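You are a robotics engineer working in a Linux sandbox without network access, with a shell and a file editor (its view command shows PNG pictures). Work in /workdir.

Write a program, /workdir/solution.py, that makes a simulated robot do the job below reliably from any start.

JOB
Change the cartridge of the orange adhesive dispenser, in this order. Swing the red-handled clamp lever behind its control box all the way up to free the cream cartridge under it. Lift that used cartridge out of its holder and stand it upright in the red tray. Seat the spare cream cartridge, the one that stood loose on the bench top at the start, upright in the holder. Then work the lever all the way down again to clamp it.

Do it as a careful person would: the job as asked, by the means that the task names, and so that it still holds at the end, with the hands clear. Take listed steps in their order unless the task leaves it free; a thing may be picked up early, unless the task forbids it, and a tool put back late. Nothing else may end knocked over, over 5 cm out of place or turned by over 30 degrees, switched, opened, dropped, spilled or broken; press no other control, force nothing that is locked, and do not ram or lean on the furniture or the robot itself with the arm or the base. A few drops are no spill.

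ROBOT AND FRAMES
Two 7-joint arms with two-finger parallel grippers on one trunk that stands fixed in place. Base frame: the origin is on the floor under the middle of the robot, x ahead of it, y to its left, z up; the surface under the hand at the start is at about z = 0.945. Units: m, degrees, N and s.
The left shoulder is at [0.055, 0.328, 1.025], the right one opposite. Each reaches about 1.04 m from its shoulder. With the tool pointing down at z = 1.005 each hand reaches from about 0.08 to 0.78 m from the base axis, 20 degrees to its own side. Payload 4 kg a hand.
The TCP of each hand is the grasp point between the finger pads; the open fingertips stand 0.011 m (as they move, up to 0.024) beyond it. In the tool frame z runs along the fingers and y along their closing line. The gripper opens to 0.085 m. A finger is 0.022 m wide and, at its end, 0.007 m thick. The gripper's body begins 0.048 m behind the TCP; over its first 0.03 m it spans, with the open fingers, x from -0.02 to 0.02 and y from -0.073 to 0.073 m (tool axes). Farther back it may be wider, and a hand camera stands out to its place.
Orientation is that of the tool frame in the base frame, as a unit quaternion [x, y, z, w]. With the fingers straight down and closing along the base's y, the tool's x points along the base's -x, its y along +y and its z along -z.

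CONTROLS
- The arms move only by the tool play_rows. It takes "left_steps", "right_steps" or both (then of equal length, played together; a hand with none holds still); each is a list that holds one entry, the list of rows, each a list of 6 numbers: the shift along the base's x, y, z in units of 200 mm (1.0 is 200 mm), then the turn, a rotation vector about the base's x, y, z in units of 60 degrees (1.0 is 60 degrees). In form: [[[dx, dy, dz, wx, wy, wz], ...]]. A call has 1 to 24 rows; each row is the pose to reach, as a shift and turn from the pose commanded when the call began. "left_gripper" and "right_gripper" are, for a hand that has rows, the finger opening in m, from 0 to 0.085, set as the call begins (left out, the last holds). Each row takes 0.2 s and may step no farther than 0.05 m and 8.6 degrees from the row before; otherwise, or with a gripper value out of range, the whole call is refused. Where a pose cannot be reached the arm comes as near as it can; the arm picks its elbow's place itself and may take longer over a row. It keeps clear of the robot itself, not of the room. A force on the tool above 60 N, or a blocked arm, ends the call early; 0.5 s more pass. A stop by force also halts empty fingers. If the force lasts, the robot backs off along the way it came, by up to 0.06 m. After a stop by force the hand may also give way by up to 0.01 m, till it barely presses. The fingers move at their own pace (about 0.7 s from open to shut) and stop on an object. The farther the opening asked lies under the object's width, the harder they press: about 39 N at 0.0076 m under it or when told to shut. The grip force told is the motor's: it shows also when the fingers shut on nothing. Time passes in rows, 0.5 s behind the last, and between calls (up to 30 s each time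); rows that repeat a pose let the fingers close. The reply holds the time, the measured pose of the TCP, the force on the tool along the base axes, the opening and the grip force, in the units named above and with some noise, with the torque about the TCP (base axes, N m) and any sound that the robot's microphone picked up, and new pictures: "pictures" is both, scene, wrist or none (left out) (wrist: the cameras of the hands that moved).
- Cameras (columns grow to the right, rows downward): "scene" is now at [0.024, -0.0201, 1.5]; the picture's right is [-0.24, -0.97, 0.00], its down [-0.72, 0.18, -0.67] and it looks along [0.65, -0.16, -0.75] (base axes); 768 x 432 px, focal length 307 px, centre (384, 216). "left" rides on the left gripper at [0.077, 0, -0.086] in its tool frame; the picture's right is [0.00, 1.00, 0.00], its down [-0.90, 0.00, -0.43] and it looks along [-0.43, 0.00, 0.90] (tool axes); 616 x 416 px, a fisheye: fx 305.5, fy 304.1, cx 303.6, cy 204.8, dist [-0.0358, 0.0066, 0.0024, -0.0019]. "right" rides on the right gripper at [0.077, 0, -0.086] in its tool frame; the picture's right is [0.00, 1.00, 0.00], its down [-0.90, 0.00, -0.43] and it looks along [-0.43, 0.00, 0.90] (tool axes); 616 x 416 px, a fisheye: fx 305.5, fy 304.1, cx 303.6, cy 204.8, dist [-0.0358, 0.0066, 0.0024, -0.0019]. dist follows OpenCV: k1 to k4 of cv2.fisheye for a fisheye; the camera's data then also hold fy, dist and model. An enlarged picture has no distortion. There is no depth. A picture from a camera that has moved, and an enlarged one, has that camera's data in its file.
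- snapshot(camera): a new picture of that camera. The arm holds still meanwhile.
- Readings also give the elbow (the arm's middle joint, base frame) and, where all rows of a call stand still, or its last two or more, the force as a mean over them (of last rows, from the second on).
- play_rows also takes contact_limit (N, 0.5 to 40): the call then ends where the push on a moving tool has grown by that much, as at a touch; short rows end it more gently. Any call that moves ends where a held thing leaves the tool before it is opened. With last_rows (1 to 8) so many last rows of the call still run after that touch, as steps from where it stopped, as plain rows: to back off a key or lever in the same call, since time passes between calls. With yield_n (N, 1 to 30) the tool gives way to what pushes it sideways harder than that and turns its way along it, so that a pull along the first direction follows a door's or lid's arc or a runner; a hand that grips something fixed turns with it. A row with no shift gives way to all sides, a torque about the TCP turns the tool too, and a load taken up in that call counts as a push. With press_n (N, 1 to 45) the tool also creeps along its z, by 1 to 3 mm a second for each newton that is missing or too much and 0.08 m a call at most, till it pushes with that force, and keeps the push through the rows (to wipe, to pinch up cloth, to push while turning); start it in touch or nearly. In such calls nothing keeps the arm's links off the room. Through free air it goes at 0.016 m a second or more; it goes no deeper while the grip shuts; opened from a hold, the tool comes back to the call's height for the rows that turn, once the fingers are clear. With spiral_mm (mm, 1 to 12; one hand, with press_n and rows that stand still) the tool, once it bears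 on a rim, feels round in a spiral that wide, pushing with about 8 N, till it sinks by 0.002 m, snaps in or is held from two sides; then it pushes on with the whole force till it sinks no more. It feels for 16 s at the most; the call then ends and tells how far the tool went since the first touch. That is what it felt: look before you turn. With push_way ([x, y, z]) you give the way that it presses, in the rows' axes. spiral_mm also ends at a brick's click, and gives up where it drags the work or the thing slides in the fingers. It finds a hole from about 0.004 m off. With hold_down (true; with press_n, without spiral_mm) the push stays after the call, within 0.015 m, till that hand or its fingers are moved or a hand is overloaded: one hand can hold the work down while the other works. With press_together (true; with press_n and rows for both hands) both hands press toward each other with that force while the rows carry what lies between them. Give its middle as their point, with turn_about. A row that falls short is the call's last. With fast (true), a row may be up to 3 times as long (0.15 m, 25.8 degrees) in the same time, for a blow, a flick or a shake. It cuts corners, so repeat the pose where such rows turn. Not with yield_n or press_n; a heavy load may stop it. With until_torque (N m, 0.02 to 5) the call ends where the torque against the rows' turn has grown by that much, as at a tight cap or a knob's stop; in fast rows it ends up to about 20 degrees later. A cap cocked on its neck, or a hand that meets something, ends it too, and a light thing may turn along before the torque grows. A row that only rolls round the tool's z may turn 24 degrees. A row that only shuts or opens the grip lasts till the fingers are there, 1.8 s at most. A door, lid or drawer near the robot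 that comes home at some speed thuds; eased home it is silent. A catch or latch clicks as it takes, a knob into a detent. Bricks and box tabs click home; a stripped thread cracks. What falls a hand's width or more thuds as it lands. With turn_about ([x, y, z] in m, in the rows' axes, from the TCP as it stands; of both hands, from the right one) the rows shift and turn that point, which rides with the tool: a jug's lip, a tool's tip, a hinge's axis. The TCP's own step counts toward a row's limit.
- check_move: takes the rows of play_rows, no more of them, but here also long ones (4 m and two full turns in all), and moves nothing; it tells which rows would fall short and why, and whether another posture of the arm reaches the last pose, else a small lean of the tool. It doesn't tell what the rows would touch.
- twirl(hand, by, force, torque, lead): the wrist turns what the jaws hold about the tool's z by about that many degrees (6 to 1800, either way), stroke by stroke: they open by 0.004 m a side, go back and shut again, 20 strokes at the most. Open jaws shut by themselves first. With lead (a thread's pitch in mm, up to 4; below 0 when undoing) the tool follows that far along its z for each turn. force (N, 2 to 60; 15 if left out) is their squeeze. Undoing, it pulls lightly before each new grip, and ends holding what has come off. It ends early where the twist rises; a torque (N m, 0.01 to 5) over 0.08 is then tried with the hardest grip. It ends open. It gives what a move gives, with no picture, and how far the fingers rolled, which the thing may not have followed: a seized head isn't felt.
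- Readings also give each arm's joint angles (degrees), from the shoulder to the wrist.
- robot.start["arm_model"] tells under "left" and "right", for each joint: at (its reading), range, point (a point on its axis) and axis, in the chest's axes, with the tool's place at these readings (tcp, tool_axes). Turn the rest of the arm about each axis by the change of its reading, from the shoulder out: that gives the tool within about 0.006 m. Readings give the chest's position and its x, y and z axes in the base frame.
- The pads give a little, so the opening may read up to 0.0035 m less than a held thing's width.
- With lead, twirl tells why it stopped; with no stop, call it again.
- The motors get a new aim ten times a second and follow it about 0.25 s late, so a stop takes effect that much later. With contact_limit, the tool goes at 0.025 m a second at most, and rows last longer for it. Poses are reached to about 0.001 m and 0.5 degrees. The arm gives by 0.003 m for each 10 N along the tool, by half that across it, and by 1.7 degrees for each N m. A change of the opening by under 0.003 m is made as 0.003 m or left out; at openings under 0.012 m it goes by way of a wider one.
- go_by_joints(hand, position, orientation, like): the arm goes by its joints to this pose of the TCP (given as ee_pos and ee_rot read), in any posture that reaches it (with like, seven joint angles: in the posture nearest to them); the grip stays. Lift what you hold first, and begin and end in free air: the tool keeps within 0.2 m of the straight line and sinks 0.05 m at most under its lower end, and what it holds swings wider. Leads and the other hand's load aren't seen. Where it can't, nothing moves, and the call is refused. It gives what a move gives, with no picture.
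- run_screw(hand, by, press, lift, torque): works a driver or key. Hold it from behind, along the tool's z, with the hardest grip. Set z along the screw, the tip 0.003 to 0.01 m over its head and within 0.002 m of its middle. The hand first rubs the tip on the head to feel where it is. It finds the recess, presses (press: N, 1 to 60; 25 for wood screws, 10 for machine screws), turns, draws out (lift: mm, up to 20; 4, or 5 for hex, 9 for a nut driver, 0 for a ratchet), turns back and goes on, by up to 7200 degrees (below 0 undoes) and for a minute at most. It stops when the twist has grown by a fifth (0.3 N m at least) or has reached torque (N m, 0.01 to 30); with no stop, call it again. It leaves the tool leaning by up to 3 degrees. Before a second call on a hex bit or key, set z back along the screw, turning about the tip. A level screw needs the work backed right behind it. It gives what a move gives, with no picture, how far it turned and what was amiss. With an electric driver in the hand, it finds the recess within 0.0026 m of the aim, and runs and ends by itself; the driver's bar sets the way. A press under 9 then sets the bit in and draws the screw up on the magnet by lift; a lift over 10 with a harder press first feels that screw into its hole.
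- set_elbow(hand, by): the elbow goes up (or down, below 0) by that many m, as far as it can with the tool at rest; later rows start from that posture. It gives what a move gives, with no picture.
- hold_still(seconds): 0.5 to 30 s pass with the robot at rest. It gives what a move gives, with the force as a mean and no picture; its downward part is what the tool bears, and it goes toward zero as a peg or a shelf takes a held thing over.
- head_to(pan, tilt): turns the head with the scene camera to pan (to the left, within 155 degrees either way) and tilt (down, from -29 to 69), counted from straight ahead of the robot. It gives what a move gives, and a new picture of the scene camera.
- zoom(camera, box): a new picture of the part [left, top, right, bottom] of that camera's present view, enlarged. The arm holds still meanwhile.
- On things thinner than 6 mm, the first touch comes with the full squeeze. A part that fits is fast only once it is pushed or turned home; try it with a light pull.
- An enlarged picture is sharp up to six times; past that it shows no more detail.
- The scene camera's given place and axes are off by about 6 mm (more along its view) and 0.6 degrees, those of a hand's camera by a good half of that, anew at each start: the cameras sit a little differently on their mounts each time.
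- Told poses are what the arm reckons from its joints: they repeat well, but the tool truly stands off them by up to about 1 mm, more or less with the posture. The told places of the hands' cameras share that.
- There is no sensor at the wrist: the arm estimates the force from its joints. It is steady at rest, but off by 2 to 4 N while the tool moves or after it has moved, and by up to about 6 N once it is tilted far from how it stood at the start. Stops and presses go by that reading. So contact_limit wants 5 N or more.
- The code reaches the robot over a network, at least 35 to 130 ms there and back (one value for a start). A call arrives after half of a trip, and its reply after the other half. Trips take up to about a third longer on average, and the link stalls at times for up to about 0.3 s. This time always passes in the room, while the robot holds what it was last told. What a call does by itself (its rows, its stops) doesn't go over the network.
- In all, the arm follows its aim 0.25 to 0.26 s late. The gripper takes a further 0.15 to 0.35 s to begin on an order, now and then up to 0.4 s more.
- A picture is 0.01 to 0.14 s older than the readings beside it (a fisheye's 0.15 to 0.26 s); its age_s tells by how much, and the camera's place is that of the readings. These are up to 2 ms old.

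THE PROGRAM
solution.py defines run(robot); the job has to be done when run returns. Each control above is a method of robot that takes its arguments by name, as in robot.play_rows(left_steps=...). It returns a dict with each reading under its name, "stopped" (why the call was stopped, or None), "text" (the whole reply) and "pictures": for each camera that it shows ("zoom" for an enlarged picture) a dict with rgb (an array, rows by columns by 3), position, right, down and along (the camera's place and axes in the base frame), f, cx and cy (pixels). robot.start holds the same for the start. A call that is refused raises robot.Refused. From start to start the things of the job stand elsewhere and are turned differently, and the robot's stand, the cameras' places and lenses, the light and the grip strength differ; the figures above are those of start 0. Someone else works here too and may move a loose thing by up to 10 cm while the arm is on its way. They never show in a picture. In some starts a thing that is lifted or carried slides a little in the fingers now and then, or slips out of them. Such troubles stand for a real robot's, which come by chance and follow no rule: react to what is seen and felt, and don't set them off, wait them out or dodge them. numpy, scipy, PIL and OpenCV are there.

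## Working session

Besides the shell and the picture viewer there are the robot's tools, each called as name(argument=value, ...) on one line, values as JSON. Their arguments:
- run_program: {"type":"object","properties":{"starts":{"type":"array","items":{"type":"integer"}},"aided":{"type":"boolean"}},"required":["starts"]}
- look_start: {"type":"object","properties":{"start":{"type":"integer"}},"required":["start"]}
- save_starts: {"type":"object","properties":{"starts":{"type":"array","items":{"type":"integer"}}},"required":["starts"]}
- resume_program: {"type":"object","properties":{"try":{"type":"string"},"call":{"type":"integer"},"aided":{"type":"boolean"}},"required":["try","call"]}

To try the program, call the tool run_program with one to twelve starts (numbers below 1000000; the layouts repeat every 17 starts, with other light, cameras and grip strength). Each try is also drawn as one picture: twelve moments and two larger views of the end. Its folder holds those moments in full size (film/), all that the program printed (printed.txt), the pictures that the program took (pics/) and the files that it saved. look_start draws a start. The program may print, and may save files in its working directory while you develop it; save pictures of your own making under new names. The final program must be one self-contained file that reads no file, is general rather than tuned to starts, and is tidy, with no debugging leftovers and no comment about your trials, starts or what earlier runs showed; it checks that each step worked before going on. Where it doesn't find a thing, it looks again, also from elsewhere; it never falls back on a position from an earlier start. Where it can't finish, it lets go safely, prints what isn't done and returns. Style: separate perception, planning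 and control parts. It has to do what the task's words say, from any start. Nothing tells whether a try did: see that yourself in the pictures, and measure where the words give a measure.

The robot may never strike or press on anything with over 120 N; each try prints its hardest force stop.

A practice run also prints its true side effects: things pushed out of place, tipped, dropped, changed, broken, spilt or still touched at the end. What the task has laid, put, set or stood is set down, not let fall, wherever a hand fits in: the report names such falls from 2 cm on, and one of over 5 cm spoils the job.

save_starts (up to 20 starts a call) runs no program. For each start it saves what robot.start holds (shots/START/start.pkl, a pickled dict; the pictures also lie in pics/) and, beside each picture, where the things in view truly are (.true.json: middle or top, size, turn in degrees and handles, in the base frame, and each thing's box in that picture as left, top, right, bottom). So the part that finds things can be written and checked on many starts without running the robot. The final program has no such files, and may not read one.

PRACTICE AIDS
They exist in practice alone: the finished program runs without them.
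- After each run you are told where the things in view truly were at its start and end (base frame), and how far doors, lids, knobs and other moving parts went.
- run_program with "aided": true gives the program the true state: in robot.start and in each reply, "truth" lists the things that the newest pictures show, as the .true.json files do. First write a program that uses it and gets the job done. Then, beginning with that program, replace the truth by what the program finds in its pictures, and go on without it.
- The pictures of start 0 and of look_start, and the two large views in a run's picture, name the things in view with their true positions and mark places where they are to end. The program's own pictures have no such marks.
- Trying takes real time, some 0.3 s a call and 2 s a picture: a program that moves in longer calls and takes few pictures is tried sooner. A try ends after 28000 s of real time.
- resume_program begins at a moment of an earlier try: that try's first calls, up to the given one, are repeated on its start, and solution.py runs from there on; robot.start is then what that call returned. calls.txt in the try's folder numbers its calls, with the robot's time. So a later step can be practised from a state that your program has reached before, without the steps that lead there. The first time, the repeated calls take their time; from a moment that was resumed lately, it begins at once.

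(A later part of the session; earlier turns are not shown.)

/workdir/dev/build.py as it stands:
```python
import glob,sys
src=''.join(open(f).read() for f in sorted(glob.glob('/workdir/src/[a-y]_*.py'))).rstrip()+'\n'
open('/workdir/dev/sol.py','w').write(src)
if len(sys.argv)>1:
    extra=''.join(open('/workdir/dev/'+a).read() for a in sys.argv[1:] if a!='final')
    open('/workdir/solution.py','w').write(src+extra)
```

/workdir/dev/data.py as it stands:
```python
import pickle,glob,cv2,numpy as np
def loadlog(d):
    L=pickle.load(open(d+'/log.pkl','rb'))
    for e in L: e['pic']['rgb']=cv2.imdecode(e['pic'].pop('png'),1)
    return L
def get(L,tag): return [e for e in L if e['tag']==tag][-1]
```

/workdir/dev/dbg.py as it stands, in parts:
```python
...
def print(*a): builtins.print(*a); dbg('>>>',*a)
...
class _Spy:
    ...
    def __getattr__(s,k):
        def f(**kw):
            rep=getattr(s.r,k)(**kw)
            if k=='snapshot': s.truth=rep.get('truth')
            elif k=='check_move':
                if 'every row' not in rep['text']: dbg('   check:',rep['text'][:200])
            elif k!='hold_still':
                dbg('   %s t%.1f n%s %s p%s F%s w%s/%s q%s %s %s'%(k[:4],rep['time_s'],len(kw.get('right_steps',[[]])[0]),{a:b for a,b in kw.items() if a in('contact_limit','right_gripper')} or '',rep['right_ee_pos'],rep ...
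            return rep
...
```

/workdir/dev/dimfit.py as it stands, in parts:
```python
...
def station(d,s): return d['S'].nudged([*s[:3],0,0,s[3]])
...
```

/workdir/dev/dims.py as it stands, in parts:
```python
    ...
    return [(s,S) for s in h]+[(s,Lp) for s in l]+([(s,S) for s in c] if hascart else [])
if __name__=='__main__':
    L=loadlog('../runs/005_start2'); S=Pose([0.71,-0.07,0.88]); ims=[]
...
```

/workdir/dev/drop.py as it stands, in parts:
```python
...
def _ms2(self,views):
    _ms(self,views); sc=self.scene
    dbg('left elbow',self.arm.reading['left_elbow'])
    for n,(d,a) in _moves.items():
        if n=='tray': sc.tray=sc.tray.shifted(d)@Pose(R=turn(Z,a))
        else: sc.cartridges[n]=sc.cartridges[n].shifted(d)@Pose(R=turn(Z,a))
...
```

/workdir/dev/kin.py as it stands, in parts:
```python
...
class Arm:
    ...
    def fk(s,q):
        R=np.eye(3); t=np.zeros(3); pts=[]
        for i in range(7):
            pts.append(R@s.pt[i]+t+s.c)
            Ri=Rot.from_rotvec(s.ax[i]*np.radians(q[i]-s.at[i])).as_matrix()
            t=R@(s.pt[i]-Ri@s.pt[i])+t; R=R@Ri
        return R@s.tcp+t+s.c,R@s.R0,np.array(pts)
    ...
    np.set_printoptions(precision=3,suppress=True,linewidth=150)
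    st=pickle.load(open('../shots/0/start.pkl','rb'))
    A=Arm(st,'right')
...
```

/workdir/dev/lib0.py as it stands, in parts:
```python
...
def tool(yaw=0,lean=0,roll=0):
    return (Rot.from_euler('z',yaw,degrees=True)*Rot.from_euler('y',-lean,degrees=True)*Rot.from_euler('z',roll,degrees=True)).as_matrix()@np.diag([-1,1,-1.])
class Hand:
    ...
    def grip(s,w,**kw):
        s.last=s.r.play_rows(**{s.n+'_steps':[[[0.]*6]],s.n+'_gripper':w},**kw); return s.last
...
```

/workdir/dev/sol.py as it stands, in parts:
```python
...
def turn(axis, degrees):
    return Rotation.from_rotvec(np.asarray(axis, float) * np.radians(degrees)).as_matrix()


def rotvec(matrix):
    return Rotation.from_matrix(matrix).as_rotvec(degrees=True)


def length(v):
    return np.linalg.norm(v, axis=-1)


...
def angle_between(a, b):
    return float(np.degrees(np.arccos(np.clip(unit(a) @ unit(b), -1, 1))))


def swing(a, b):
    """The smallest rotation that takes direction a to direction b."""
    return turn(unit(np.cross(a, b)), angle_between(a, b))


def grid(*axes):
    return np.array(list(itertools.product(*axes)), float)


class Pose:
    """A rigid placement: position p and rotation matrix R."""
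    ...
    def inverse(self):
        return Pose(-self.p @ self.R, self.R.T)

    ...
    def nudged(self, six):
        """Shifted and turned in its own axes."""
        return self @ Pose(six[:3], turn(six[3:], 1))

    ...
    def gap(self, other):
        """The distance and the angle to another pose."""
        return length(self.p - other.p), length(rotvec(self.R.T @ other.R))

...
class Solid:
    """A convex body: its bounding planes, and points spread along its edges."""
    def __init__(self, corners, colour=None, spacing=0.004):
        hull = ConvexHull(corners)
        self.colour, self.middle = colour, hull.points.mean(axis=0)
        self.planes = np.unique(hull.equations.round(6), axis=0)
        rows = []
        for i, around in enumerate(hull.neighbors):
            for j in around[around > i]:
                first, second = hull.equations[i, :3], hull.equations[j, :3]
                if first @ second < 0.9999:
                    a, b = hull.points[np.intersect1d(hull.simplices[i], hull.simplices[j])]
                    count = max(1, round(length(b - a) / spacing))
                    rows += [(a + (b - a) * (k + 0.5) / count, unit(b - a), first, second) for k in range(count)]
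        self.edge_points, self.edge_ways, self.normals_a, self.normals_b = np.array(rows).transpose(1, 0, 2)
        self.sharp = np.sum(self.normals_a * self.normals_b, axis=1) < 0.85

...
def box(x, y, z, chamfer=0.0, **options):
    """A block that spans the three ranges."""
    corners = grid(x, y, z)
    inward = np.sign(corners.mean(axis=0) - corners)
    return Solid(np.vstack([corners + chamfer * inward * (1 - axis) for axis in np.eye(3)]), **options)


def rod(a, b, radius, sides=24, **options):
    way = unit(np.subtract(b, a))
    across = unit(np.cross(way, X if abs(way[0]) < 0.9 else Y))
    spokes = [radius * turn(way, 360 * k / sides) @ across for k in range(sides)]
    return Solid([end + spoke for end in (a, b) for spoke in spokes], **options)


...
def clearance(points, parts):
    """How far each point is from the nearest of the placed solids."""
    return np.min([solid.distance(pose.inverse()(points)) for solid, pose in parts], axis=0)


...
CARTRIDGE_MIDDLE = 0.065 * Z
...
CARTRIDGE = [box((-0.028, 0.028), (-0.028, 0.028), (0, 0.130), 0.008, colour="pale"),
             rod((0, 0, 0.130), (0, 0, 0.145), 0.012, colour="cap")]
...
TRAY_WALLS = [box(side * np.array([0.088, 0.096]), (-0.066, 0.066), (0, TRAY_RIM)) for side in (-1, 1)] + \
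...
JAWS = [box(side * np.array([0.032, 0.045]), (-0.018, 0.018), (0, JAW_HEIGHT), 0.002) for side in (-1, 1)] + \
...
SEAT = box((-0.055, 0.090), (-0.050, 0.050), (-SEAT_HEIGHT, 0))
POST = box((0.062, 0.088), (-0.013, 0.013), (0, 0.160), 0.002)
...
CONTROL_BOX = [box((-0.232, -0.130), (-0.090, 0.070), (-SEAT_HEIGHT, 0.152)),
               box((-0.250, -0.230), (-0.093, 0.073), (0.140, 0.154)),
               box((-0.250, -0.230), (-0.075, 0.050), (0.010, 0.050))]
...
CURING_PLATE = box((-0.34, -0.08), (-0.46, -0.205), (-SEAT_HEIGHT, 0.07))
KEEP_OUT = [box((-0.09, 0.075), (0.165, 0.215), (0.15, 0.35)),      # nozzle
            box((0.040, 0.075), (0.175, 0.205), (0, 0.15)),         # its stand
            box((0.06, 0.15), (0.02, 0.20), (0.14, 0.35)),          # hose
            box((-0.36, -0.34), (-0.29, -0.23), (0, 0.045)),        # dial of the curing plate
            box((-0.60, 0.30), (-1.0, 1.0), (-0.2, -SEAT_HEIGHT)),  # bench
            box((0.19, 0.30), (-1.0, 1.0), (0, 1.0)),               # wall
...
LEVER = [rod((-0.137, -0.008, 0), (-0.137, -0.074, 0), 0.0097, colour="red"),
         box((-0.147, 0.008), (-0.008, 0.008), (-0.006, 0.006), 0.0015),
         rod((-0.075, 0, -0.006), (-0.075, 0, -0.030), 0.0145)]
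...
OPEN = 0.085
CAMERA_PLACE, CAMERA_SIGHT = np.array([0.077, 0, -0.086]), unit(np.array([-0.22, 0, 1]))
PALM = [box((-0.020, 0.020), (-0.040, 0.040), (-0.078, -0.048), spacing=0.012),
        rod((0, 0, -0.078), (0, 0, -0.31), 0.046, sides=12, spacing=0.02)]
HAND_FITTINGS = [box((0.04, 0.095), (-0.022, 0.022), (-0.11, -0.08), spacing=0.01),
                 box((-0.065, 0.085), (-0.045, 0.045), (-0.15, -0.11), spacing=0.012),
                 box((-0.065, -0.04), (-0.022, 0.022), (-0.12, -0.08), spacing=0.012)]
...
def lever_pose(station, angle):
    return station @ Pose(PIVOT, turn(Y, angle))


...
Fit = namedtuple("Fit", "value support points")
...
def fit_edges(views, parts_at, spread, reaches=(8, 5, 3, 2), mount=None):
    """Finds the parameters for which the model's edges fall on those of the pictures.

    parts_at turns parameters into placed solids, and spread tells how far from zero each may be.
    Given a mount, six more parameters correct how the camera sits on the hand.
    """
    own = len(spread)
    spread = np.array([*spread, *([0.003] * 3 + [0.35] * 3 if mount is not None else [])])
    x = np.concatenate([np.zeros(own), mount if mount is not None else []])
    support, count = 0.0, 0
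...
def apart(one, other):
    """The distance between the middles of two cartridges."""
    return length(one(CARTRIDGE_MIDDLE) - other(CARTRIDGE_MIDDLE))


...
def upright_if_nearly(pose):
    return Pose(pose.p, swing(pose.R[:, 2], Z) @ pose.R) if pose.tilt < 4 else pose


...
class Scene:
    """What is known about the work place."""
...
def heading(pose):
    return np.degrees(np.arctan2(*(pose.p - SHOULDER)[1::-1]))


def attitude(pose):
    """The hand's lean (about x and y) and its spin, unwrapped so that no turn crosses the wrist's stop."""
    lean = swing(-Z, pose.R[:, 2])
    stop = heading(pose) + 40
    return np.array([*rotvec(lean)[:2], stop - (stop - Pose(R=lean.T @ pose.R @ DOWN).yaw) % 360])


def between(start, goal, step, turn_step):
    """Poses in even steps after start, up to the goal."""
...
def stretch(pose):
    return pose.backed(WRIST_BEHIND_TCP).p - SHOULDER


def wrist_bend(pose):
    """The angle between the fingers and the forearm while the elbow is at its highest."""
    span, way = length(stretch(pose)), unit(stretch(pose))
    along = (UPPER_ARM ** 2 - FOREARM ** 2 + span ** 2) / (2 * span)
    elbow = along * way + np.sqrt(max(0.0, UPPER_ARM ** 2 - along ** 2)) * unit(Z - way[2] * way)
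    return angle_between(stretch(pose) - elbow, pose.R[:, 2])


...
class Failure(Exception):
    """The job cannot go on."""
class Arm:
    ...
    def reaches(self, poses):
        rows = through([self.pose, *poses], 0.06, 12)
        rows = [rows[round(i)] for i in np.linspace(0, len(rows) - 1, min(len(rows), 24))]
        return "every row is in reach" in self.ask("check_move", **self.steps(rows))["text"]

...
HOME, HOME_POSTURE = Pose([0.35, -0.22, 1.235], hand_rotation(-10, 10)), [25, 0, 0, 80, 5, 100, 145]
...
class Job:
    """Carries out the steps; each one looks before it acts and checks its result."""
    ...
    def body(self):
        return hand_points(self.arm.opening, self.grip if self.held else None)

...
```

```bash
cd /workdir/dev; cat > sim.py <<'E'
"""Offline test bench: own shapes, floating hand, stubbed perception."""
import sys,glob,json,time,types,io,builtins,os
os.environ['OMP_NUM_THREADS']=os.environ['OPENBLAS_NUM_THREADS']='1'
import numpy as np, mujoco
src=open('/workdir/dev/sol.py').read().replace('hull = ConvexHull(corners)\n','hull = ConvexHull(corners); self.corners = hull.points[hull.vertices]\n')
S=types.ModuleType('S'); exec(compile(src,'/workdir/dev/sol.py','exec'),S.__dict__)
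globals().update({k:v for k,v in S.__dict__.items() if not k.startswith('__')})
np.set_printoptions(precision=3,suppress=True,linewidth=170)
def layout(n):
    t=json.load(open(glob.glob(f'/workdir/shots/{n}/pics/*scene.true.json')[0])); t=t if isinstance(t,list) else t['things']
    c=[x for x in t if x['name']=='adhesive cartridge']; tr=[x for x in t if x['name']=='hold tray'][0]
    return Pose([*c[0]['centre'][:2],.88]),Pose([*(tr.get('centre') or tr['top'])[:2],.86],turn(Z,tr['yaw']+90)),Pose([*c[1]['centre'][:2],.86],turn(Z,c[1]['yaw']))
fmt=lambda v:' '.join('%.5f'%x for x in np.ravel(v))
quat=lambda R:np.roll(Rotation.from_matrix(R).as_quat(),1)
class World:
    def __init__(s,n):
        s.station,tray,spare=layout(n); A=[]
        def G(solids,extra=''):
            o=''
            for so in solids:
                c=so.corners; lo,hi=c.min(0),c.max(0)
                if len(c)==8 and np.allclose(np.abs(c-(lo+hi)/2),(hi-lo)/2): o+=f'<geom type="box" pos="{fmt((lo+hi)/2)}" size="{fmt((hi-lo)/2)}" {extra}/>'
                else: A.append(f'<mesh name="m{len(A)}" vertex="{fmt(c)}"/>'); o+=f'<geom type="mesh" mesh="m{len(A)-1}" {extra}/>'
            return o
        B=lambda name,p,inner,m='':f'<body name="{name}" pos="{fmt(p.p)}" quat="{fmt(quat(p.R))}" {m}>{inner}</body>'
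        FJ='<freejoint/>'
        fixed=[*JAWS,SEAT,POST,box((-.229,-.133),(-.087,.067),(-.02,.150)),*CONTROL_BOX[1:2],box((-.207,.077),(.083,.297),(-.02,.038)),rod((-.1,.19,.038),(-.1,.19,.054),.082),CURING_PLATE,*KEEP_OUT[:3],KEEP_OUT[5],box((-.51,.3),(-1,1),(-.1,-.02))]
        H='contype="2" conaffinity="1" mass="0.3"'
        fing=''
        for sd in(-1,1):
            pad=box((-.011,.011),sd*np.array([0,.008]),(-.05,0)); link=Solid(np.vstack([grid((-.018,.018),sd*np.array([0.002,.028]),[-.05]),grid((-.018,.018),sd*np.array([0.002,.026]),[-.085])]))
            fing+=f'<body name="f{sd}" gravcomp="1"><joint name="y{sd}" type="slide" axis="0 {sd} 0" damping="60" armature="1" range="0 .0425"/><joint name="z{sd}" type="slide" axis="0 0 1" damping="200" armature="1"/>'+G([pad],'contype="2" conaffinity="1" mass="0.02" friction="1.2 .02" condim="4" priority="1"')+G([link],'contype="2" conaffinity="1" mass="0.02"')+'</body>'
        xml=B('fixed',s.station,G(fixed))+B('lever',lever_pose(s.station,100),G(LEVER),'mocap="true"')+B('tray',tray,FJ+G([*TRAY_WALLS,box((-.093,.093),(-.063,.063),(0,.004))],'mass="0.04"'))
        for nm,p in(('used',s.station),('spare',spare)): xml+=B(nm,p,FJ+G(CARTRIDGE[:1],'mass="0.25"')+G(CARTRIDGE[1:],'mass="0.005"'))
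        xml+=B('aim',HOME,'','mocap="true"')+B('hand',HOME,FJ+G(PALM+HAND_FITTINGS,H)+fing,'gravcomp="1"')
        s.m=mujoco.MjModel.from_xml_string(f'''<mujoco><option timestep="0.002" cone="elliptic" impratio="10" integrator="implicitfast"><flag multiccd="enable"/></option><default><geom friction="0.6" solref="0.008 1"/></default><asset>{''.join(A)}</asset><worldbody><geom type="plane" size="3 3 1"/>{xml}</worldbody>
<equality><weld body1="aim" body2="hand" solref="0.04 1" torquescale="1"/><joint joint1="y-1" joint2="y1" solref="0.005 1"/></equality>
<actuator><position joint="y1" kp="20000" forcerange="-60 60"/><position joint="z1" kp="20000"/><position joint="z-1" kp="20000"/></actuator></mujoco>''')
        s.d=mujoco.MjData(s.m); s.cmd=HOME; s.ask=OPEN; s.w=OPEN
        for j in('y1','y-1'): s.d.joint(j).qpos=OPEN/2
        s.handb={s.m.body(b).id for b in('hand','f1','f-1')}; s.peak=0; s.hits=set()
        s.run(HOME,.5)
    def pose(s,b): b=s.d.body(b); return Pose(b.xpos,b.xmat.reshape(3,3))
    def put(s,b,p): a=s.m.jnt_qposadr[s.m.body(b).jntadr[0]]; s.d.qpos[a:a+7]=[*p.p,*quat(p.R)]; mujoco.mj_forward(s.m,s.d)
    @property
    def opening(s): return float(s.d.joint('y1').qpos[0]+s.d.joint('y-1').qpos[0])
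    def force(s):
        F=np.zeros(3); f=np.zeros(6)
        for i in range(s.d.ncon):
            c=s.d.contact[i]; b1,b2=s.m.geom_bodyid[c.geom1],s.m.geom_bodyid[c.geom2]; sg=(b2 in s.handb)-(b1 in s.handb)
            if sg:
                mujoco.mj_contactForce(s.m,s.d,i,f); F+=sg*f[:3]@c.frame.reshape(3,3)
                o=s.m.body(b1 if sg>0 else b2).name
                if f[0]>2 and o in('fixed','lever'): s.hits.add(o)
        return F
    def run(s,goal,T,limit=None,F0=0):
        n=max(1,int(round(T/.04))); a=s.cmd; rv=rotvec(goal.R@a.R.T); k=s.m.body('aim').mocapid[0]
        for i in range(1,n+1):
            s.cmd=Pose(a.p+(goal.p-a.p)*i/n,turn(rv,i/n)@a.R); s.d.mocap_pos[k]=s.cmd.p; s.d.mocap_quat[k]=quat(s.cmd.R)
            s.w+=np.clip(s.ask-s.w,-.005,.005); s.w=max(s.w,s.opening-.008); tip=.011+.013*np.sqrt(max(0,1-s.opening/OPEN))
            s.d.ctrl[:]=[s.w/2,tip,tip]; mujoco.mj_step(s.m,s.d,20); F=s.force(); s.peak=max(s.peak,length(F))
            if length(F)>60 or (limit and length(F-F0)>limit): return True
def true_reach(p): return .24<length(stretch(p))<.732 and wrist_bend(p)<117 and -305<attitude(p)[2]-heading(p)<35
class Fake:
    class Refused(Exception): pass
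    def __init__(s,w,drops,rng): s.w,s.drops,s.rng,s.calls=w,drops,rng,0; s.start=s.read(); s.job=None; s.rest=[]
    def read(s,stopped=None):
        w=s.w; p=w.pose('hand'); s.calls+=1
        return {'right_ee_pos':p.p.tolist(),'right_ee_rot':Rotation.from_matrix(p.R).as_quat().tolist(),'right_grip_width':w.opening,'right_finger_force':30 if w.opening-w.ask>.003 else 0,'right_joint angles':[0,0,0,90,0,90,0],'stopped':stopped,'text':'','right_ft_force':w.force().tolist()}
    def poses(s,rows): a=s.w.cmd; return [Pose(a.p+np.array(r[:3])*.2,turn(r[3:],60)@a.R) for r in rows[0]]
    def check_move(s,right_steps): return {'text':'every row is in reach' if all(map(true_reach,s.poses(right_steps))) else 'short'}
    def play_rows(s,right_steps,right_gripper=None,contact_limit=None,**o):
        w=s.w; P=s.poses(right_steps); F0=w.force(); stop=None; assert len(P)<=24
        for a,b in zip([w.cmd,*P],P):
            g=a.gap(b)
            if g[0]>.05 or g[1]>8.6: raise s.Refused('step too long')
        if right_gripper is not None:
            w.ask=right_gripper
            if max(w.cmd.gap(p)[0] for p in P)<.003: w.run(w.cmd,.9); F0=w.force()
        for p in P:
            if not true_reach(p) and true_reach(w.cmd): break
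            d=length(p.p-w.cmd.p); h=s.job.held
            if h and s.job.arm.loaded and s.drops.get(h):
                s.drops[h][0]-=d
                if s.drops[h][0]<0:
                    del s.drops[h][0]; log('DROP',h,w.cmd.p); w.ask=.062; w.run(p,.2); w.run(Pose(2*p.p-P[max(0,P.index(p)-1)].p,p.R),.2); w.ask=0; w.run(w.cmd,1.5)
                    c=w.pose(h); s.rest.append((h,c)); log('  rests',describe(w,c)); stop='the held thing left the tool'; break
            if w.run(p,max(.2,d/.025) if contact_limit else .2,contact_limit,F0): stop='force'; w.cmd=w.pose('hand'); break
        w.run(w.cmd,.4); return s.read(stop)
    def hold_still(s,seconds): s.w.run(s.w.cmd,.2); return s.read()
    def snapshot(s,camera): return {'pictures':{camera:None}}
    def go_by_joints(s,hand,position,orientation,like):
        for p in between(s.w.cmd,Pose(position,Rotation.from_quat(orientation).as_matrix()),.03,6): s.w.run(p,.2)
        return s.read()
def describe(w,c): return 'rel %s tilt %d az %d'%(w.station.inverse()(c(CARTRIDGE_MIDDLE)),c.tilt,np.degrees(np.arctan2(c.R[1,2],c.R[0,2])))
OUT=io.StringIO(); VERB=False
def log(*a): builtins.print(*a,file=sys.stdout if VERB else OUT)
def stub(w,rng):
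    def noisy(p,k=1): return (p@Pose(CARTRIDGE_MIDDLE)).nudged(k*np.r_[rng.normal(0,.0007,3),rng.normal(0,.6,3)])@Pose(-CARTRIDGE_MIDDLE)
    class V:
        def __init__(s,pic,tool,*a): s.tool=tool; s.pose=tool@Pose(CAMERA_PLACE,swing(Z,CAMERA_SIGHT))
        def behind(s,p): return s
        def faces(s,pt,a=42): return angle_between(pt-s.pose.p,s.pose.R[:,2])<a and length(pt-s.pose.p)<.65
        def shows(s,*a): return True
    def same(p,old):
        return min((p@Pose(R=turn(Z,r)) for r in range(0,360,90)),key=lambda q:q.gap(old)[1])
    def nearest(p): return min((w.pose(n) for n in('used','spare')),key=lambda c:apart(c,p))
    def find_grip(view,expected):
        e=view.tool@expected; c=same(nearest(e),e)
        return view.tool.inverse()@noisy(c,.6) if apart(c,e)<.04 and c.gap(e)[1]<30 else None
    def fit_cartridge(views,guess,spread):
        c=same(nearest(guess),guess)
        return Fit(noisy(c),.9,200) if apart(c,guess)<.02 and c.gap(guess)[1]<20 else None
    def find_cartridges(views,bench,fixtures,standing):
        return [upright_if_nearly(noisy(c)) for c in(w.pose('used'),w.pose('spare')) if c.p[2]>.8 and any(v.faces(c(CARTRIDGE_MIDDLE),55) for v in views)
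                and clearance(c(CARTRIDGE_MIDDLE),fixtures)>0 and not(standing and(c.tilt>4 or c.p[2]>.875))]
    tray=lambda *a:Pose([*w.pose('tray').p[:2],.86],turn(Z,w.pose('tray').yaw))
    def survey(s): s.scene=S.Scene(w.station); s.scene.tray=tray(); s.scene.cartridges['spare']=w.pose('spare'); s.surveyed=True; s.scene.lever=100
    def swing_lever(s,t): s.scene.lever=t
    S.View,S.find_grip,S.fit_cartridge,S.find_cartridges,S.fit_tray,S.Job.survey,S.Job.swing_lever=V,find_grip,fit_cartridge,find_cartridges,tray,survey,swing_lever
    S.print=lambda *a:log('>>>',*a)
def trace(name):
    f=getattr(S.Job,name,None)
    def g(s,*a,**k):
        w=s.arm.robot.w; log(name,*[x for x in a if isinstance(x,str)],'|',describe(w,w.pose(a[0])) if a and a[0] in('used','spare') else '',('grip %s slant %d hand %s'%(s.grip.p,180-s.grip.tilt,attitude(s.arm.pose).round())) if s.held else ''); return f(s,*a,**k)
    if f: setattr(S.Job,name,g)
for n in('pick','put','search','shove'): trace(n)
def trial(seed,both=False):
    global OUT; OUT=io.StringIO()
    rng=np.random.default_rng(seed); w=World(seed%17); stub(w,rng); t=time.process_time(); tray0=w.pose('tray'); sp=w.pose('spare')
    name=('used','spare')[seed//17%2]; r=Fake(w,{name:[rng.uniform(.03,.75)]},rng); job=r.job=S.Job(r); err=''
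    for part in(job.work,job.withdraw):
        try: part()
        except(S.Failure,S.Setback) as e: err=err or str(e); log('STOP',e)
    u,s_,tr=w.pose('used'),w.pose('spare'),w.pose('tray'); f=tr.inverse()(u.p)
    ok=u.tilt<3 and np.all(np.abs(f)<[.07,.04,.008]) and s_.tilt<3 and length(s_.p-w.station.p)<.008 and job.scene.lever==0
    tg=tr.gap(tray0); floor=min(u.p[2],s_.p[2])<.5
    return dict(seed=seed,ok=bool(ok),floor=bool(floor),tray=(round(tg[0],3),round(tg[1])),err=err,rest=[(n,describe(w,c)) for n,c in r.rest],calls=r.calls,cpu=round(time.process_time()-t),peak=round(w.peak),hits=w.hits,log=OUT.getvalue(),w=w,job=job)
def _t(seed):
    r=trial(seed); del r['w'],r['job']; return r
def line(r): return ' '.join(map(str,[r['seed'],'ok' if r['ok'] else 'FLOOR' if r['floor'] else 'FAIL',*(r['rest'][0] if r['rest'] else '-'),'tray',float(r['tray'][0]),r['tray'][1],'calls',r['calls'],'cpu',r['cpu'],'F',r['peak'],*r['hits'],r['err'][:30]]))
if __name__=='__main__':
    a=sys.argv[1:]
    if a[0]=='v':
        VERB=True; print(line(trial(int(a[1]))))
    else:
        import multiprocessing as mp,pickle
        seeds=range(int(a[1]),int(a[2])) if a[0]=='r' else map(int,a[1:]); R=[]
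        with mp.Pool(2) as P:
            for r in P.imap_unordered(_t,seeds):
                R.append(r); os.makedirs('simlog',exist_ok=True); open(f'simlog/{r["seed"]}.txt','w').write(r['log']+line(r)+'\n'); print(line(r),flush=True)
        D=[r for r in R if r['rest']]; print('dropped',len(D),'ok',sum(r['ok'] for r in D),'floor',sum(r['floor'] for r in D),'undropped ok',sum(r['ok'] for r in R if not r['rest']),'of',len(R)-len(D))
E
python - <<'E'
import json,glob
t=json.load(open(glob.glob('/workdir/shots/0/pics/*scene.true.json')[0])); print(type(t)); print([x for x in (t if isinstance(t,list) else t['things']) if 'tray' in x['name']])
E
python build.py; time timeout 500 python sim.py v 2
```

```text
<class 'dict'>
[{'name': 'hold tray', 'top': [0.264, 0.093, 0.864], 'size': [0.112, 0.172], 'yaw': -167.0}, {'name': 'parts tray', 'centre': [0.264, 0.093, 0.88], 'size': [0.128, 0.188, 0.04], 'yaw': -167.0, 'tilt': 0, 'foot_top_z': [0.86, 0.9], 'box': [241, 294, 357, 405]}]
pick used | rel [0.    0.    0.065] tilt 0 az 0 
put used | rel [0.    0.001 0.124] tilt 0 az 60 grip [0.037 0.    0.105] slant 19 hand [ -0. -20.  -0.]
DROP used [ 0.67  -0.087  1.186]
  rests rel [-0.103 -0.079  0.008] tilt 90 az -91
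>>> Setback: the cartridge slipped out of the fingers.
search |  
pick used | rel [-0.103 -0.079  0.008] tilt 90 az -91 
>>> Setback: the hand finds no clear way.
pick used | rel [-0.103 -0.079  0.008] tilt 90 az -91 
>>> Setback: the hand finds no clear way.
pick used | rel [-0.103 -0.079  0.008] tilt 90 az -91 
>>> Setback: the hand finds no clear way.
pick used | rel [-0.103 -0.079  0.008] tilt 90 az -91 
>>> Setback: the hand finds no clear way.
pick used | rel [-0.103 -0.079  0.008] tilt 89 az -91 
>>> Setback: the hand finds no clear way.
pick used | rel [-0.103 -0.079  0.008] tilt 90 az -91 
>>> Setback: the hand finds no clear way.
pick used | rel [-0.103 -0.079  0.008] tilt 90 az -91 
>>> Setback: the hand finds no clear way.
pick used | rel [-0.103 -0.079  0.008] tilt 90 az -91 
>>> Setback: the hand finds no clear way.
pick used | rel [-0.103 -0.079  0.008] tilt 90 az -91 
>>> Setback: the hand finds no clear way.
pick used | rel [-0.103 -0.079  0.008] tilt 90 az -91 
>>> Setback: the hand finds no clear way.
pick used | rel [-0.103 -0.079  0.008] tilt 90 az -91 
>>> Setback: the hand finds no clear way.
pick used | rel [-0.103 -0.079  0.008] tilt 89 az -91 
>>> Setback: the hand finds no clear way.
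pick used | rel [-0.103 -0.079  0.008] tilt 90 az -91 
>>> Setback: the hand finds no clear way.
pick used | rel [-0.103 -0.079  0.008] tilt 90 az -91 
>>> Setback: the hand finds no clear way.
pick used | rel [-0.103 -0.079  0.008] tilt 90 az -91 
>>> Setback: the hand finds no clear way.
pick used | rel [-0.103 -0.079  0.008] tilt 90 az -91 
>>> Setback: the hand finds no clear way.
pick used | rel [-0.103 -0.079  0.008] tilt 90 az -91 
>>> Setback: the hand finds no clear way.
pick used | rel [-0.103 -0.079  0.008] tilt 90 az -91 
>>> Setback: the hand finds no clear way.
pick used | rel [-0.103 -0.079  0.008] tilt 90 az -91 
>>> Setback: the hand finds no clear way.
pick used | rel [-0.103 -0.079  0.008] tilt 90 az -91 
>>> Setback: the hand finds no clear way.
pick used | rel [-0.103 -0.079  0.008] tilt 90 az -91 
>>> Setback: the hand finds no clear way.
pick used | rel [-0.103 -0.079  0.008] tilt 90 az -91 
>>> Setback: the hand finds no clear way.
pick used | rel [-0.103 -0.079  0.008] tilt 90 az -91 
>>> Setback: the hand finds no clear way.
pick used | rel [-0.103 -0.079  0.008] tilt 90 az -91 
>>> Setback: the hand finds no clear way.
pick used | rel [-0.103 -0.079  0.008] tilt 90 az -91 
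>>> Setback: the hand finds no clear way.
pick used | rel [-0.103 -0.079  0.008] tilt 90 az -91 
>>> Setback: the hand finds no clear way.
pick used | rel [-0.103 -0.079  0.008] tilt 90 az -91 
>>> Setback: the hand finds no clear way.
STOP there were too many setbacks
2 FAIL used rel [-0.103 -0.079  0.008] tilt 90 az -91 tray 0.0 0 calls 109 cpu 15 F 7 there were too many setbacks
real	0m15.563s
user	0m15.442s
sys	0m0.104s
```

```bash
cd /workdir/dev; cat > dist.py <<'E'
import sim,multiprocessing as mp
def stop(s): raise sim.S.Failure('x')
sim.S.Job.search=stop; sim.S.Job.withdraw=lambda s:None
if __name__=='__main__':
    with mp.Pool(2) as P: R=P.map(sim._t,range(136))
    import re,numpy as np
    rows=[]
    for r in R:
        if r['rest']:
            v=[float(x) for x in re.findall(r'-?\d+\.?\d*',r['rest'][0][1])]; rows.append((r['seed'],r['rest'][0][0],*v))
    print(len(rows),'dropped; undropped ok',sum(r['ok'] for r in R if not r['rest']),'of',len(R)-len(rows))
    print('; '.join('%d%s %.2f %.2f %.2f t%d a%d'%(s,n[0],x,y,z,t,a) for s,n,x,y,z,t,a in sorted(rows,key=lambda r:r[2])))
E
time python dist.py
```

```text
134 dropped; undropped ok 2 of 2
61s -0.45 0.01 0.01 t90 a169; 129s -0.45 0.01 0.01 t90 a170; 79u -0.45 0.23 0.04 t59 a-147; 25s -0.44 -0.04 0.04 t0 a-87; 127s -0.44 -0.04 0.04 t0 a-135; 30s -0.43 -0.05 0.04 t0 a-169; 132s -0.43 -0.05 0.04 t0 a89; 18s -0.43 -0.07 0.01 t90 a-150; 14u -0.41 0.08 0.05 t0 a104; 37u -0.41 0.15 0.02 t81 a169; 82u -0.41 0.08 0.05 t0 a-118; 41u -0.41 0.12 0.05 t0 a-21; 29s -0.41 -0.04 0.04 t0 a-139; 13u -0.40 0.19 0.04 t58 a-139; 50u -0.39 0.18 0.01 t90 a-112; 94s -0.39 -0.05 0.04 t0 a99; 108u -0.38 0.27 0.04 t53 a-141; 104u -0.38 0.19 0.04 t59 a-57; 10u -0.37 0.30 0.05 t0 a-60; 46u -0.37 0.21 0.01 t90 a-86; 40u -0.36 0.28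 0.02 t81 a156; 9u -0.35 0.23 0.05 t0 a167; 5u -0.34 0.19 0.04 t64 a-87; 117u -0.34 0.13 0.05 t0 a-135; 15u -0.34 0.13 0.05 t0 a-62; 118u -0.33 0.38 0.04 t65 a69; 74u -0.33 0.28 0.05 t0 a-126; 95s -0.33 -0.00 0.01 t90 a174; 65s -0.33 -0.09 0.04 t0 a-103; 60s -0.33 -0.04 0.04 t0 a15; 130s -0.33 -0.09 0.01 t90 a179; 77u -0.32 0.16 0.04 t60 a-64; 54s -0.32 -0.10 0.04 t0 a75; 88s -0.32 -0.10 0.04 t0 a-50; 6u -0.31 0.12 0.01 t90 a-135; 47u -0.31 0.16 0.04 t51 a-102; 58s -0.30 -0.07 0.04 t0 a130; 69u -0.30 0.11 0.01 t90 a-144; 84u -0.30 0.12 0.01 t90 a-94; 16u -0.30 0.11 0.01 t90 a-148; 85s -0.30 -0.04 0.04 t0 a179; 115u -0.30 0.16 0.04 t53 a-105; 53s -0.30 -0.08 0.04 t0 a-12; 45u -0.29 0.10 0.01 t90 a-152; 110u -0.29 0.40 0.03 t67 a109; 91s -0.29 0.03 0.01 t90 a41; 7u -0.29 0.08 0.08 t18 a-14; 4u -0.28 0.23 0.01 t90 a-70; 126s -0.28 -0.07 0.04 t0 a-15; 68u -0.28 0.15 0.01 t89 a98; 90s -0.28 -0.03 0.04 t0 a-85; 105u -0.28 0.09 0.08 t20 a-44; 107u -0.28 0.06 0.01 t90 a-104; 80u -0.28 0.15 0.01 t90 a-72; 24s -0.28 -0.07 0.05 t20 a-3; 22s -0.27 -0.02 0.04 t0 a150; 76u -0.27 0.18 0.01 t90 a-68; 106u -0.27 0.36 0.04 t60 a-11; 73u -0.27 0.13 0.02 t79 a119; 0u -0.26 0.11 0.05 t30 a-77; 114u -0.26 0.13 0.01 t90 a-76; 32s -0.26 -0.14 0.04 t41 a-59; 42u -0.26 0.15 0.01 t89 a-75; 72u -0.25 0.18 0.01 t90 a-74; 39u -0.25 0.15 0.01 t90 a94; 109u -0.24 0.12 0.04 t33 a-66; 43u -0.23 0.12 0.05 t50 a-35; 20s -0.21 -0.12 0.01 t90 a-19; 33s -0.20 -0.04 0.21 t0 a3; 52s -0.20 -0.02 0.21 t0 a-177; 86s -0.20 -0.02 0.21 t0 a-179; 59s -0.19 -0.02 0.21 t0 a90; 63s -0.19 -0.02 0.21 t0 a-132; 1u -0.19 0.11 0.11 t26 a-146; 19s -0.17 -0.04 0.22 t18 a39; 99s -0.16 -0.05 0.21 t0 a-36; 48u -0.16 0.01 0.21 t0 a-170; 62s -0.15 -0.02 0.21 t0 a-111; 135s -0.15 -0.03 0.21 t0 a56; 27s -0.14 -0.02 0.21 t0 a-69; 81u -0.14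 0.04 0.21 t0 a-55; 78u -0.14 0.16 0.08 t90 a101; 100s -0.13 -0.01 0.22 t23 a-2; 87s -0.10 -0.09 0.01 t90 a-102; 8u -0.10 0.05 0.04 t34 a90; 35u -0.10 0.06 0.05 t31 a90; 2u -0.10 -0.08 0.01 t90 a-91; 21s -0.10 -0.09 0.01 t90 a-89; 56s -0.10 -0.08 0.02 t100 a-120; 83u -0.09 0.05 0.04 t43 a89; 57s -0.09 -0.00 0.04 t0 a-170; 123s -0.09 0.00 0.01 t89 a83; 70u -0.09 -0.05 0.01 t90 a-80; 38u -0.09 0.02 0.03 t121 a-87; 103u -0.08 -0.10 0.01 t90 a-69; 131s -0.08 0.01 0.03 t70 a69; 23s -0.08 -0.00 0.09 t32 a-179; 97s -0.08 0.01 0.03 t71 a84; 92s -0.07 -0.09 0.01 t90 a-57; 49u -0.06 0.00 0.07 t82 a-18; 26s -0.05 -0.17 0.01 t90 a170; 89s -0.05 -0.16 0.01 t90 a158; 96s -0.05 -0.09 0.02 t101 a-81; 67s -0.04 -0.12 0.01 t90 a145; 111u -0.03 -0.02 0.10 t0 a38; 120s -0.00 -0.00 0.07 t0 a15; 17s -0.00 0.00 0.07 t0 a-96; 28s -0.00 0.00 0.07 t0 a-27; 122s -0.00 -0.00 0.07 t0 a-127; 11u -0.00 0.00 0.07 t0 a75; 31s 0.00 -0.00 0.07 t0 a43; 34u 0.00 0.00 0.07 t0 a-63; 93s 0.00 0.00 0.07 t0 a-30; 101s 0.00 -0.00 0.07 t0 a-25; 102u -0.00 0.00 0.07 t0 a140; 119s 0.00 -0.00 0.07 t0 a84; 125s 0.00 -0.00 0.07 t0 a0; 3u 0.00 0.00 0.07 t0 a66; 113u 0.00 0.00 0.07 t0 a44; 134s 0.00 0.00 0.07 t0 a-118; 116u 0.01 0.00 0.09 t29 a25; 124s 0.01 0.01 0.09 t39 a27; 36u 0.01 -0.01 0.09 t36 a-10; 75u 0.01 -0.01 0.09 t29 a0; 55s 0.01 0.00 0.07 t15 a1; 66s 0.01 -0.00 0.07 t16 a3; 121s 0.01 0.01 0.09 t20 a22; 44u 0.01 0.00 0.07 t19 a0; 98s 0.01 0.02 0.07 t34 a60; 112u 0.01 0.01 0.07 t24 a36; 128s 0.01 -0.16 0.01 t89 a15; 64s 0.02 0.02 0.09 t31 a38; 12u 0.02 0.02 0.07 t40 a45; 71u 0.05 -0.06 0.04 t131 a-60
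real	8m44.356s
user	16m28.119s
sys	0m3.991s
```

```bash
cd /workdir/dev; cat > t3.py <<'E'
from tl import *
import kin,re,glob
A=kin.Arm(pickle.load(open('../shots/0/start.pkl','rb')),'right'); Q=set()
for f in glob.glob('../runs/01[012]*/out.txt'):
    t=open(f).read(); t=t[t.find('left elbow'):]
    for m in re.finditer(r' q\[([^]]*)\]',t): Q.add(tuple(int(x) for x in m.group(1).split(',')))
rows=[]
for q in Q:
    p,R,_=A.fk(q); P=Pose(p,R); rows.append([*q,wrist_bend(P),length(stretch(P)),attitude(P)[2]-heading(P)])
r=np.array(rows); print(len(r)); print('ranges',r.min(0).round(2),r.max(0).round(2))
d=r[:,5]-r[:,7]; print('q6-bend pct',np.percentile(d,[0,1,5,25,50,75,95,99,100]).round(1)); print('q3 pct',np.percentile(r[:,2],[0,1,5,25,50,75,95,99,100]))
hi=r[r[:,5]>110]; print(len(hi)); print(hi[np.argsort(hi[:,7])][::max(1,len(hi)//14)].round(2))
hi=r[np.abs(r[:,6])>160]; print(len(hi)); print(hi[np.argsort(hi[:,9])][::max(1,len(hi)//10)].round(2))
E
python t3.py
```

```text
752
ranges [ -67.    -24.   -129.      3.    -69.    -40.    -68.     13.14    0.29 -239.11] [123.    72.    59.   136.    72.   118.   167.   119.72   0.74   1.06]
q6-bend pct [-85.9 -45.8  -2.9  -0.7   0.    0.8   6.3  13.1  16. ]
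q3 pct [-129.    -71.86  -51.    -12.     -1.      8.     20.     31.49   59.  ]
53
[[  75.     41.    -57.     26.     72.    112.     42.    102.32    0.71 -125.34]
 [  27.     32.    -44.     42.     45.    112.     94.    105.51    0.69  -69.01]
 [  53.     21.    -62.     52.     38.    114.    104.    106.88    0.66  -54.87]
 [  61.     26.    -57.     42.     41.    117.    107.    110.25    0.68  -55.06]
 [  48.     35.    -43.     35.     18.    111.    116.    110.49    0.7   -53.22]
 [  44.     28.     15.     28.     -2.    111.     22.    111.72    0.72 -160.3 ]
 [  37.     36.     -9.     16.     18.    111.    151.    111.98    0.73  -27.45]
 [  20.      3.     -1.     65.      0.    112.    165.    112.1     0.62  -14.55]
 [  45.     26.     -9.     42.      4.    112.    145.    112.25    0.69  -32.08]
 [  30.     -8.    -14.     75.     -3.    113.    151.    112.87    0.59  -32.63]
 [  33.     -6.     -8.     74.     -1.    113.    152.    112.97    0.59  -28.78]
 [  21.     10.      0.     58.      0.    113.    166.    113.22    0.65  -13.64]
 [  20.     10.      0.     57.      0.    113.    166.    113.22    0.65  -13.65]
 [  24.     26.     -3.     41.      2.    113.    162.    113.55    0.69  -16.74]
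 [  52.     34.    -41.     35.     24.    116.    124.    114.09    0.7   -44.14]
 [  24.     44.     -8.      3.     17.    114.    161.    115.56    0.74  -19.52]
 [  54.     30.      5.     16.      7.    118.    154.    118.77    0.73  -27.13]
 [  80.     38.     36.     35.     -2.    118.     74.    119.32    0.7  -113.84]]
21
[[ 24.    44.    -8.     3.    17.   114.   161.   115.56   0.74 -19.52]
 [ 32.    10.     6.    64.    -1.   105.   163.   105.17   0.63 -17.63]
 [ 43.   -24.   -14.   119.     1.    65.   161.    66.19   0.38 -17.22]
 [ 24.    26.    -3.    41.     2.   113.   162.   113.55   0.69 -16.74]
 [ 28.    50.    -5.    29.     3.   106.   164.   107.16   0.72 -14.64]
 [ 23.     9.     1.    59.     4.    98.   164.    98.17   0.64 -13.99]
 [ 21.    10.     1.    58.     0.   112.   166.   112.22   0.65 -13.76]
 [ 20.    10.     0.    57.     0.   113.   166.   113.22   0.65 -13.65]
 [ 24.    10.     5.    57.    -1.   113.   167.   113.22   0.65 -13.59]
 [ 20.    10.    -1.    57.     0.   113.   166.   113.22   0.65 -13.53]
 [ 94.    22.    28.   133.    14.   -40.   162.    38.77   0.31   0.88]]
```

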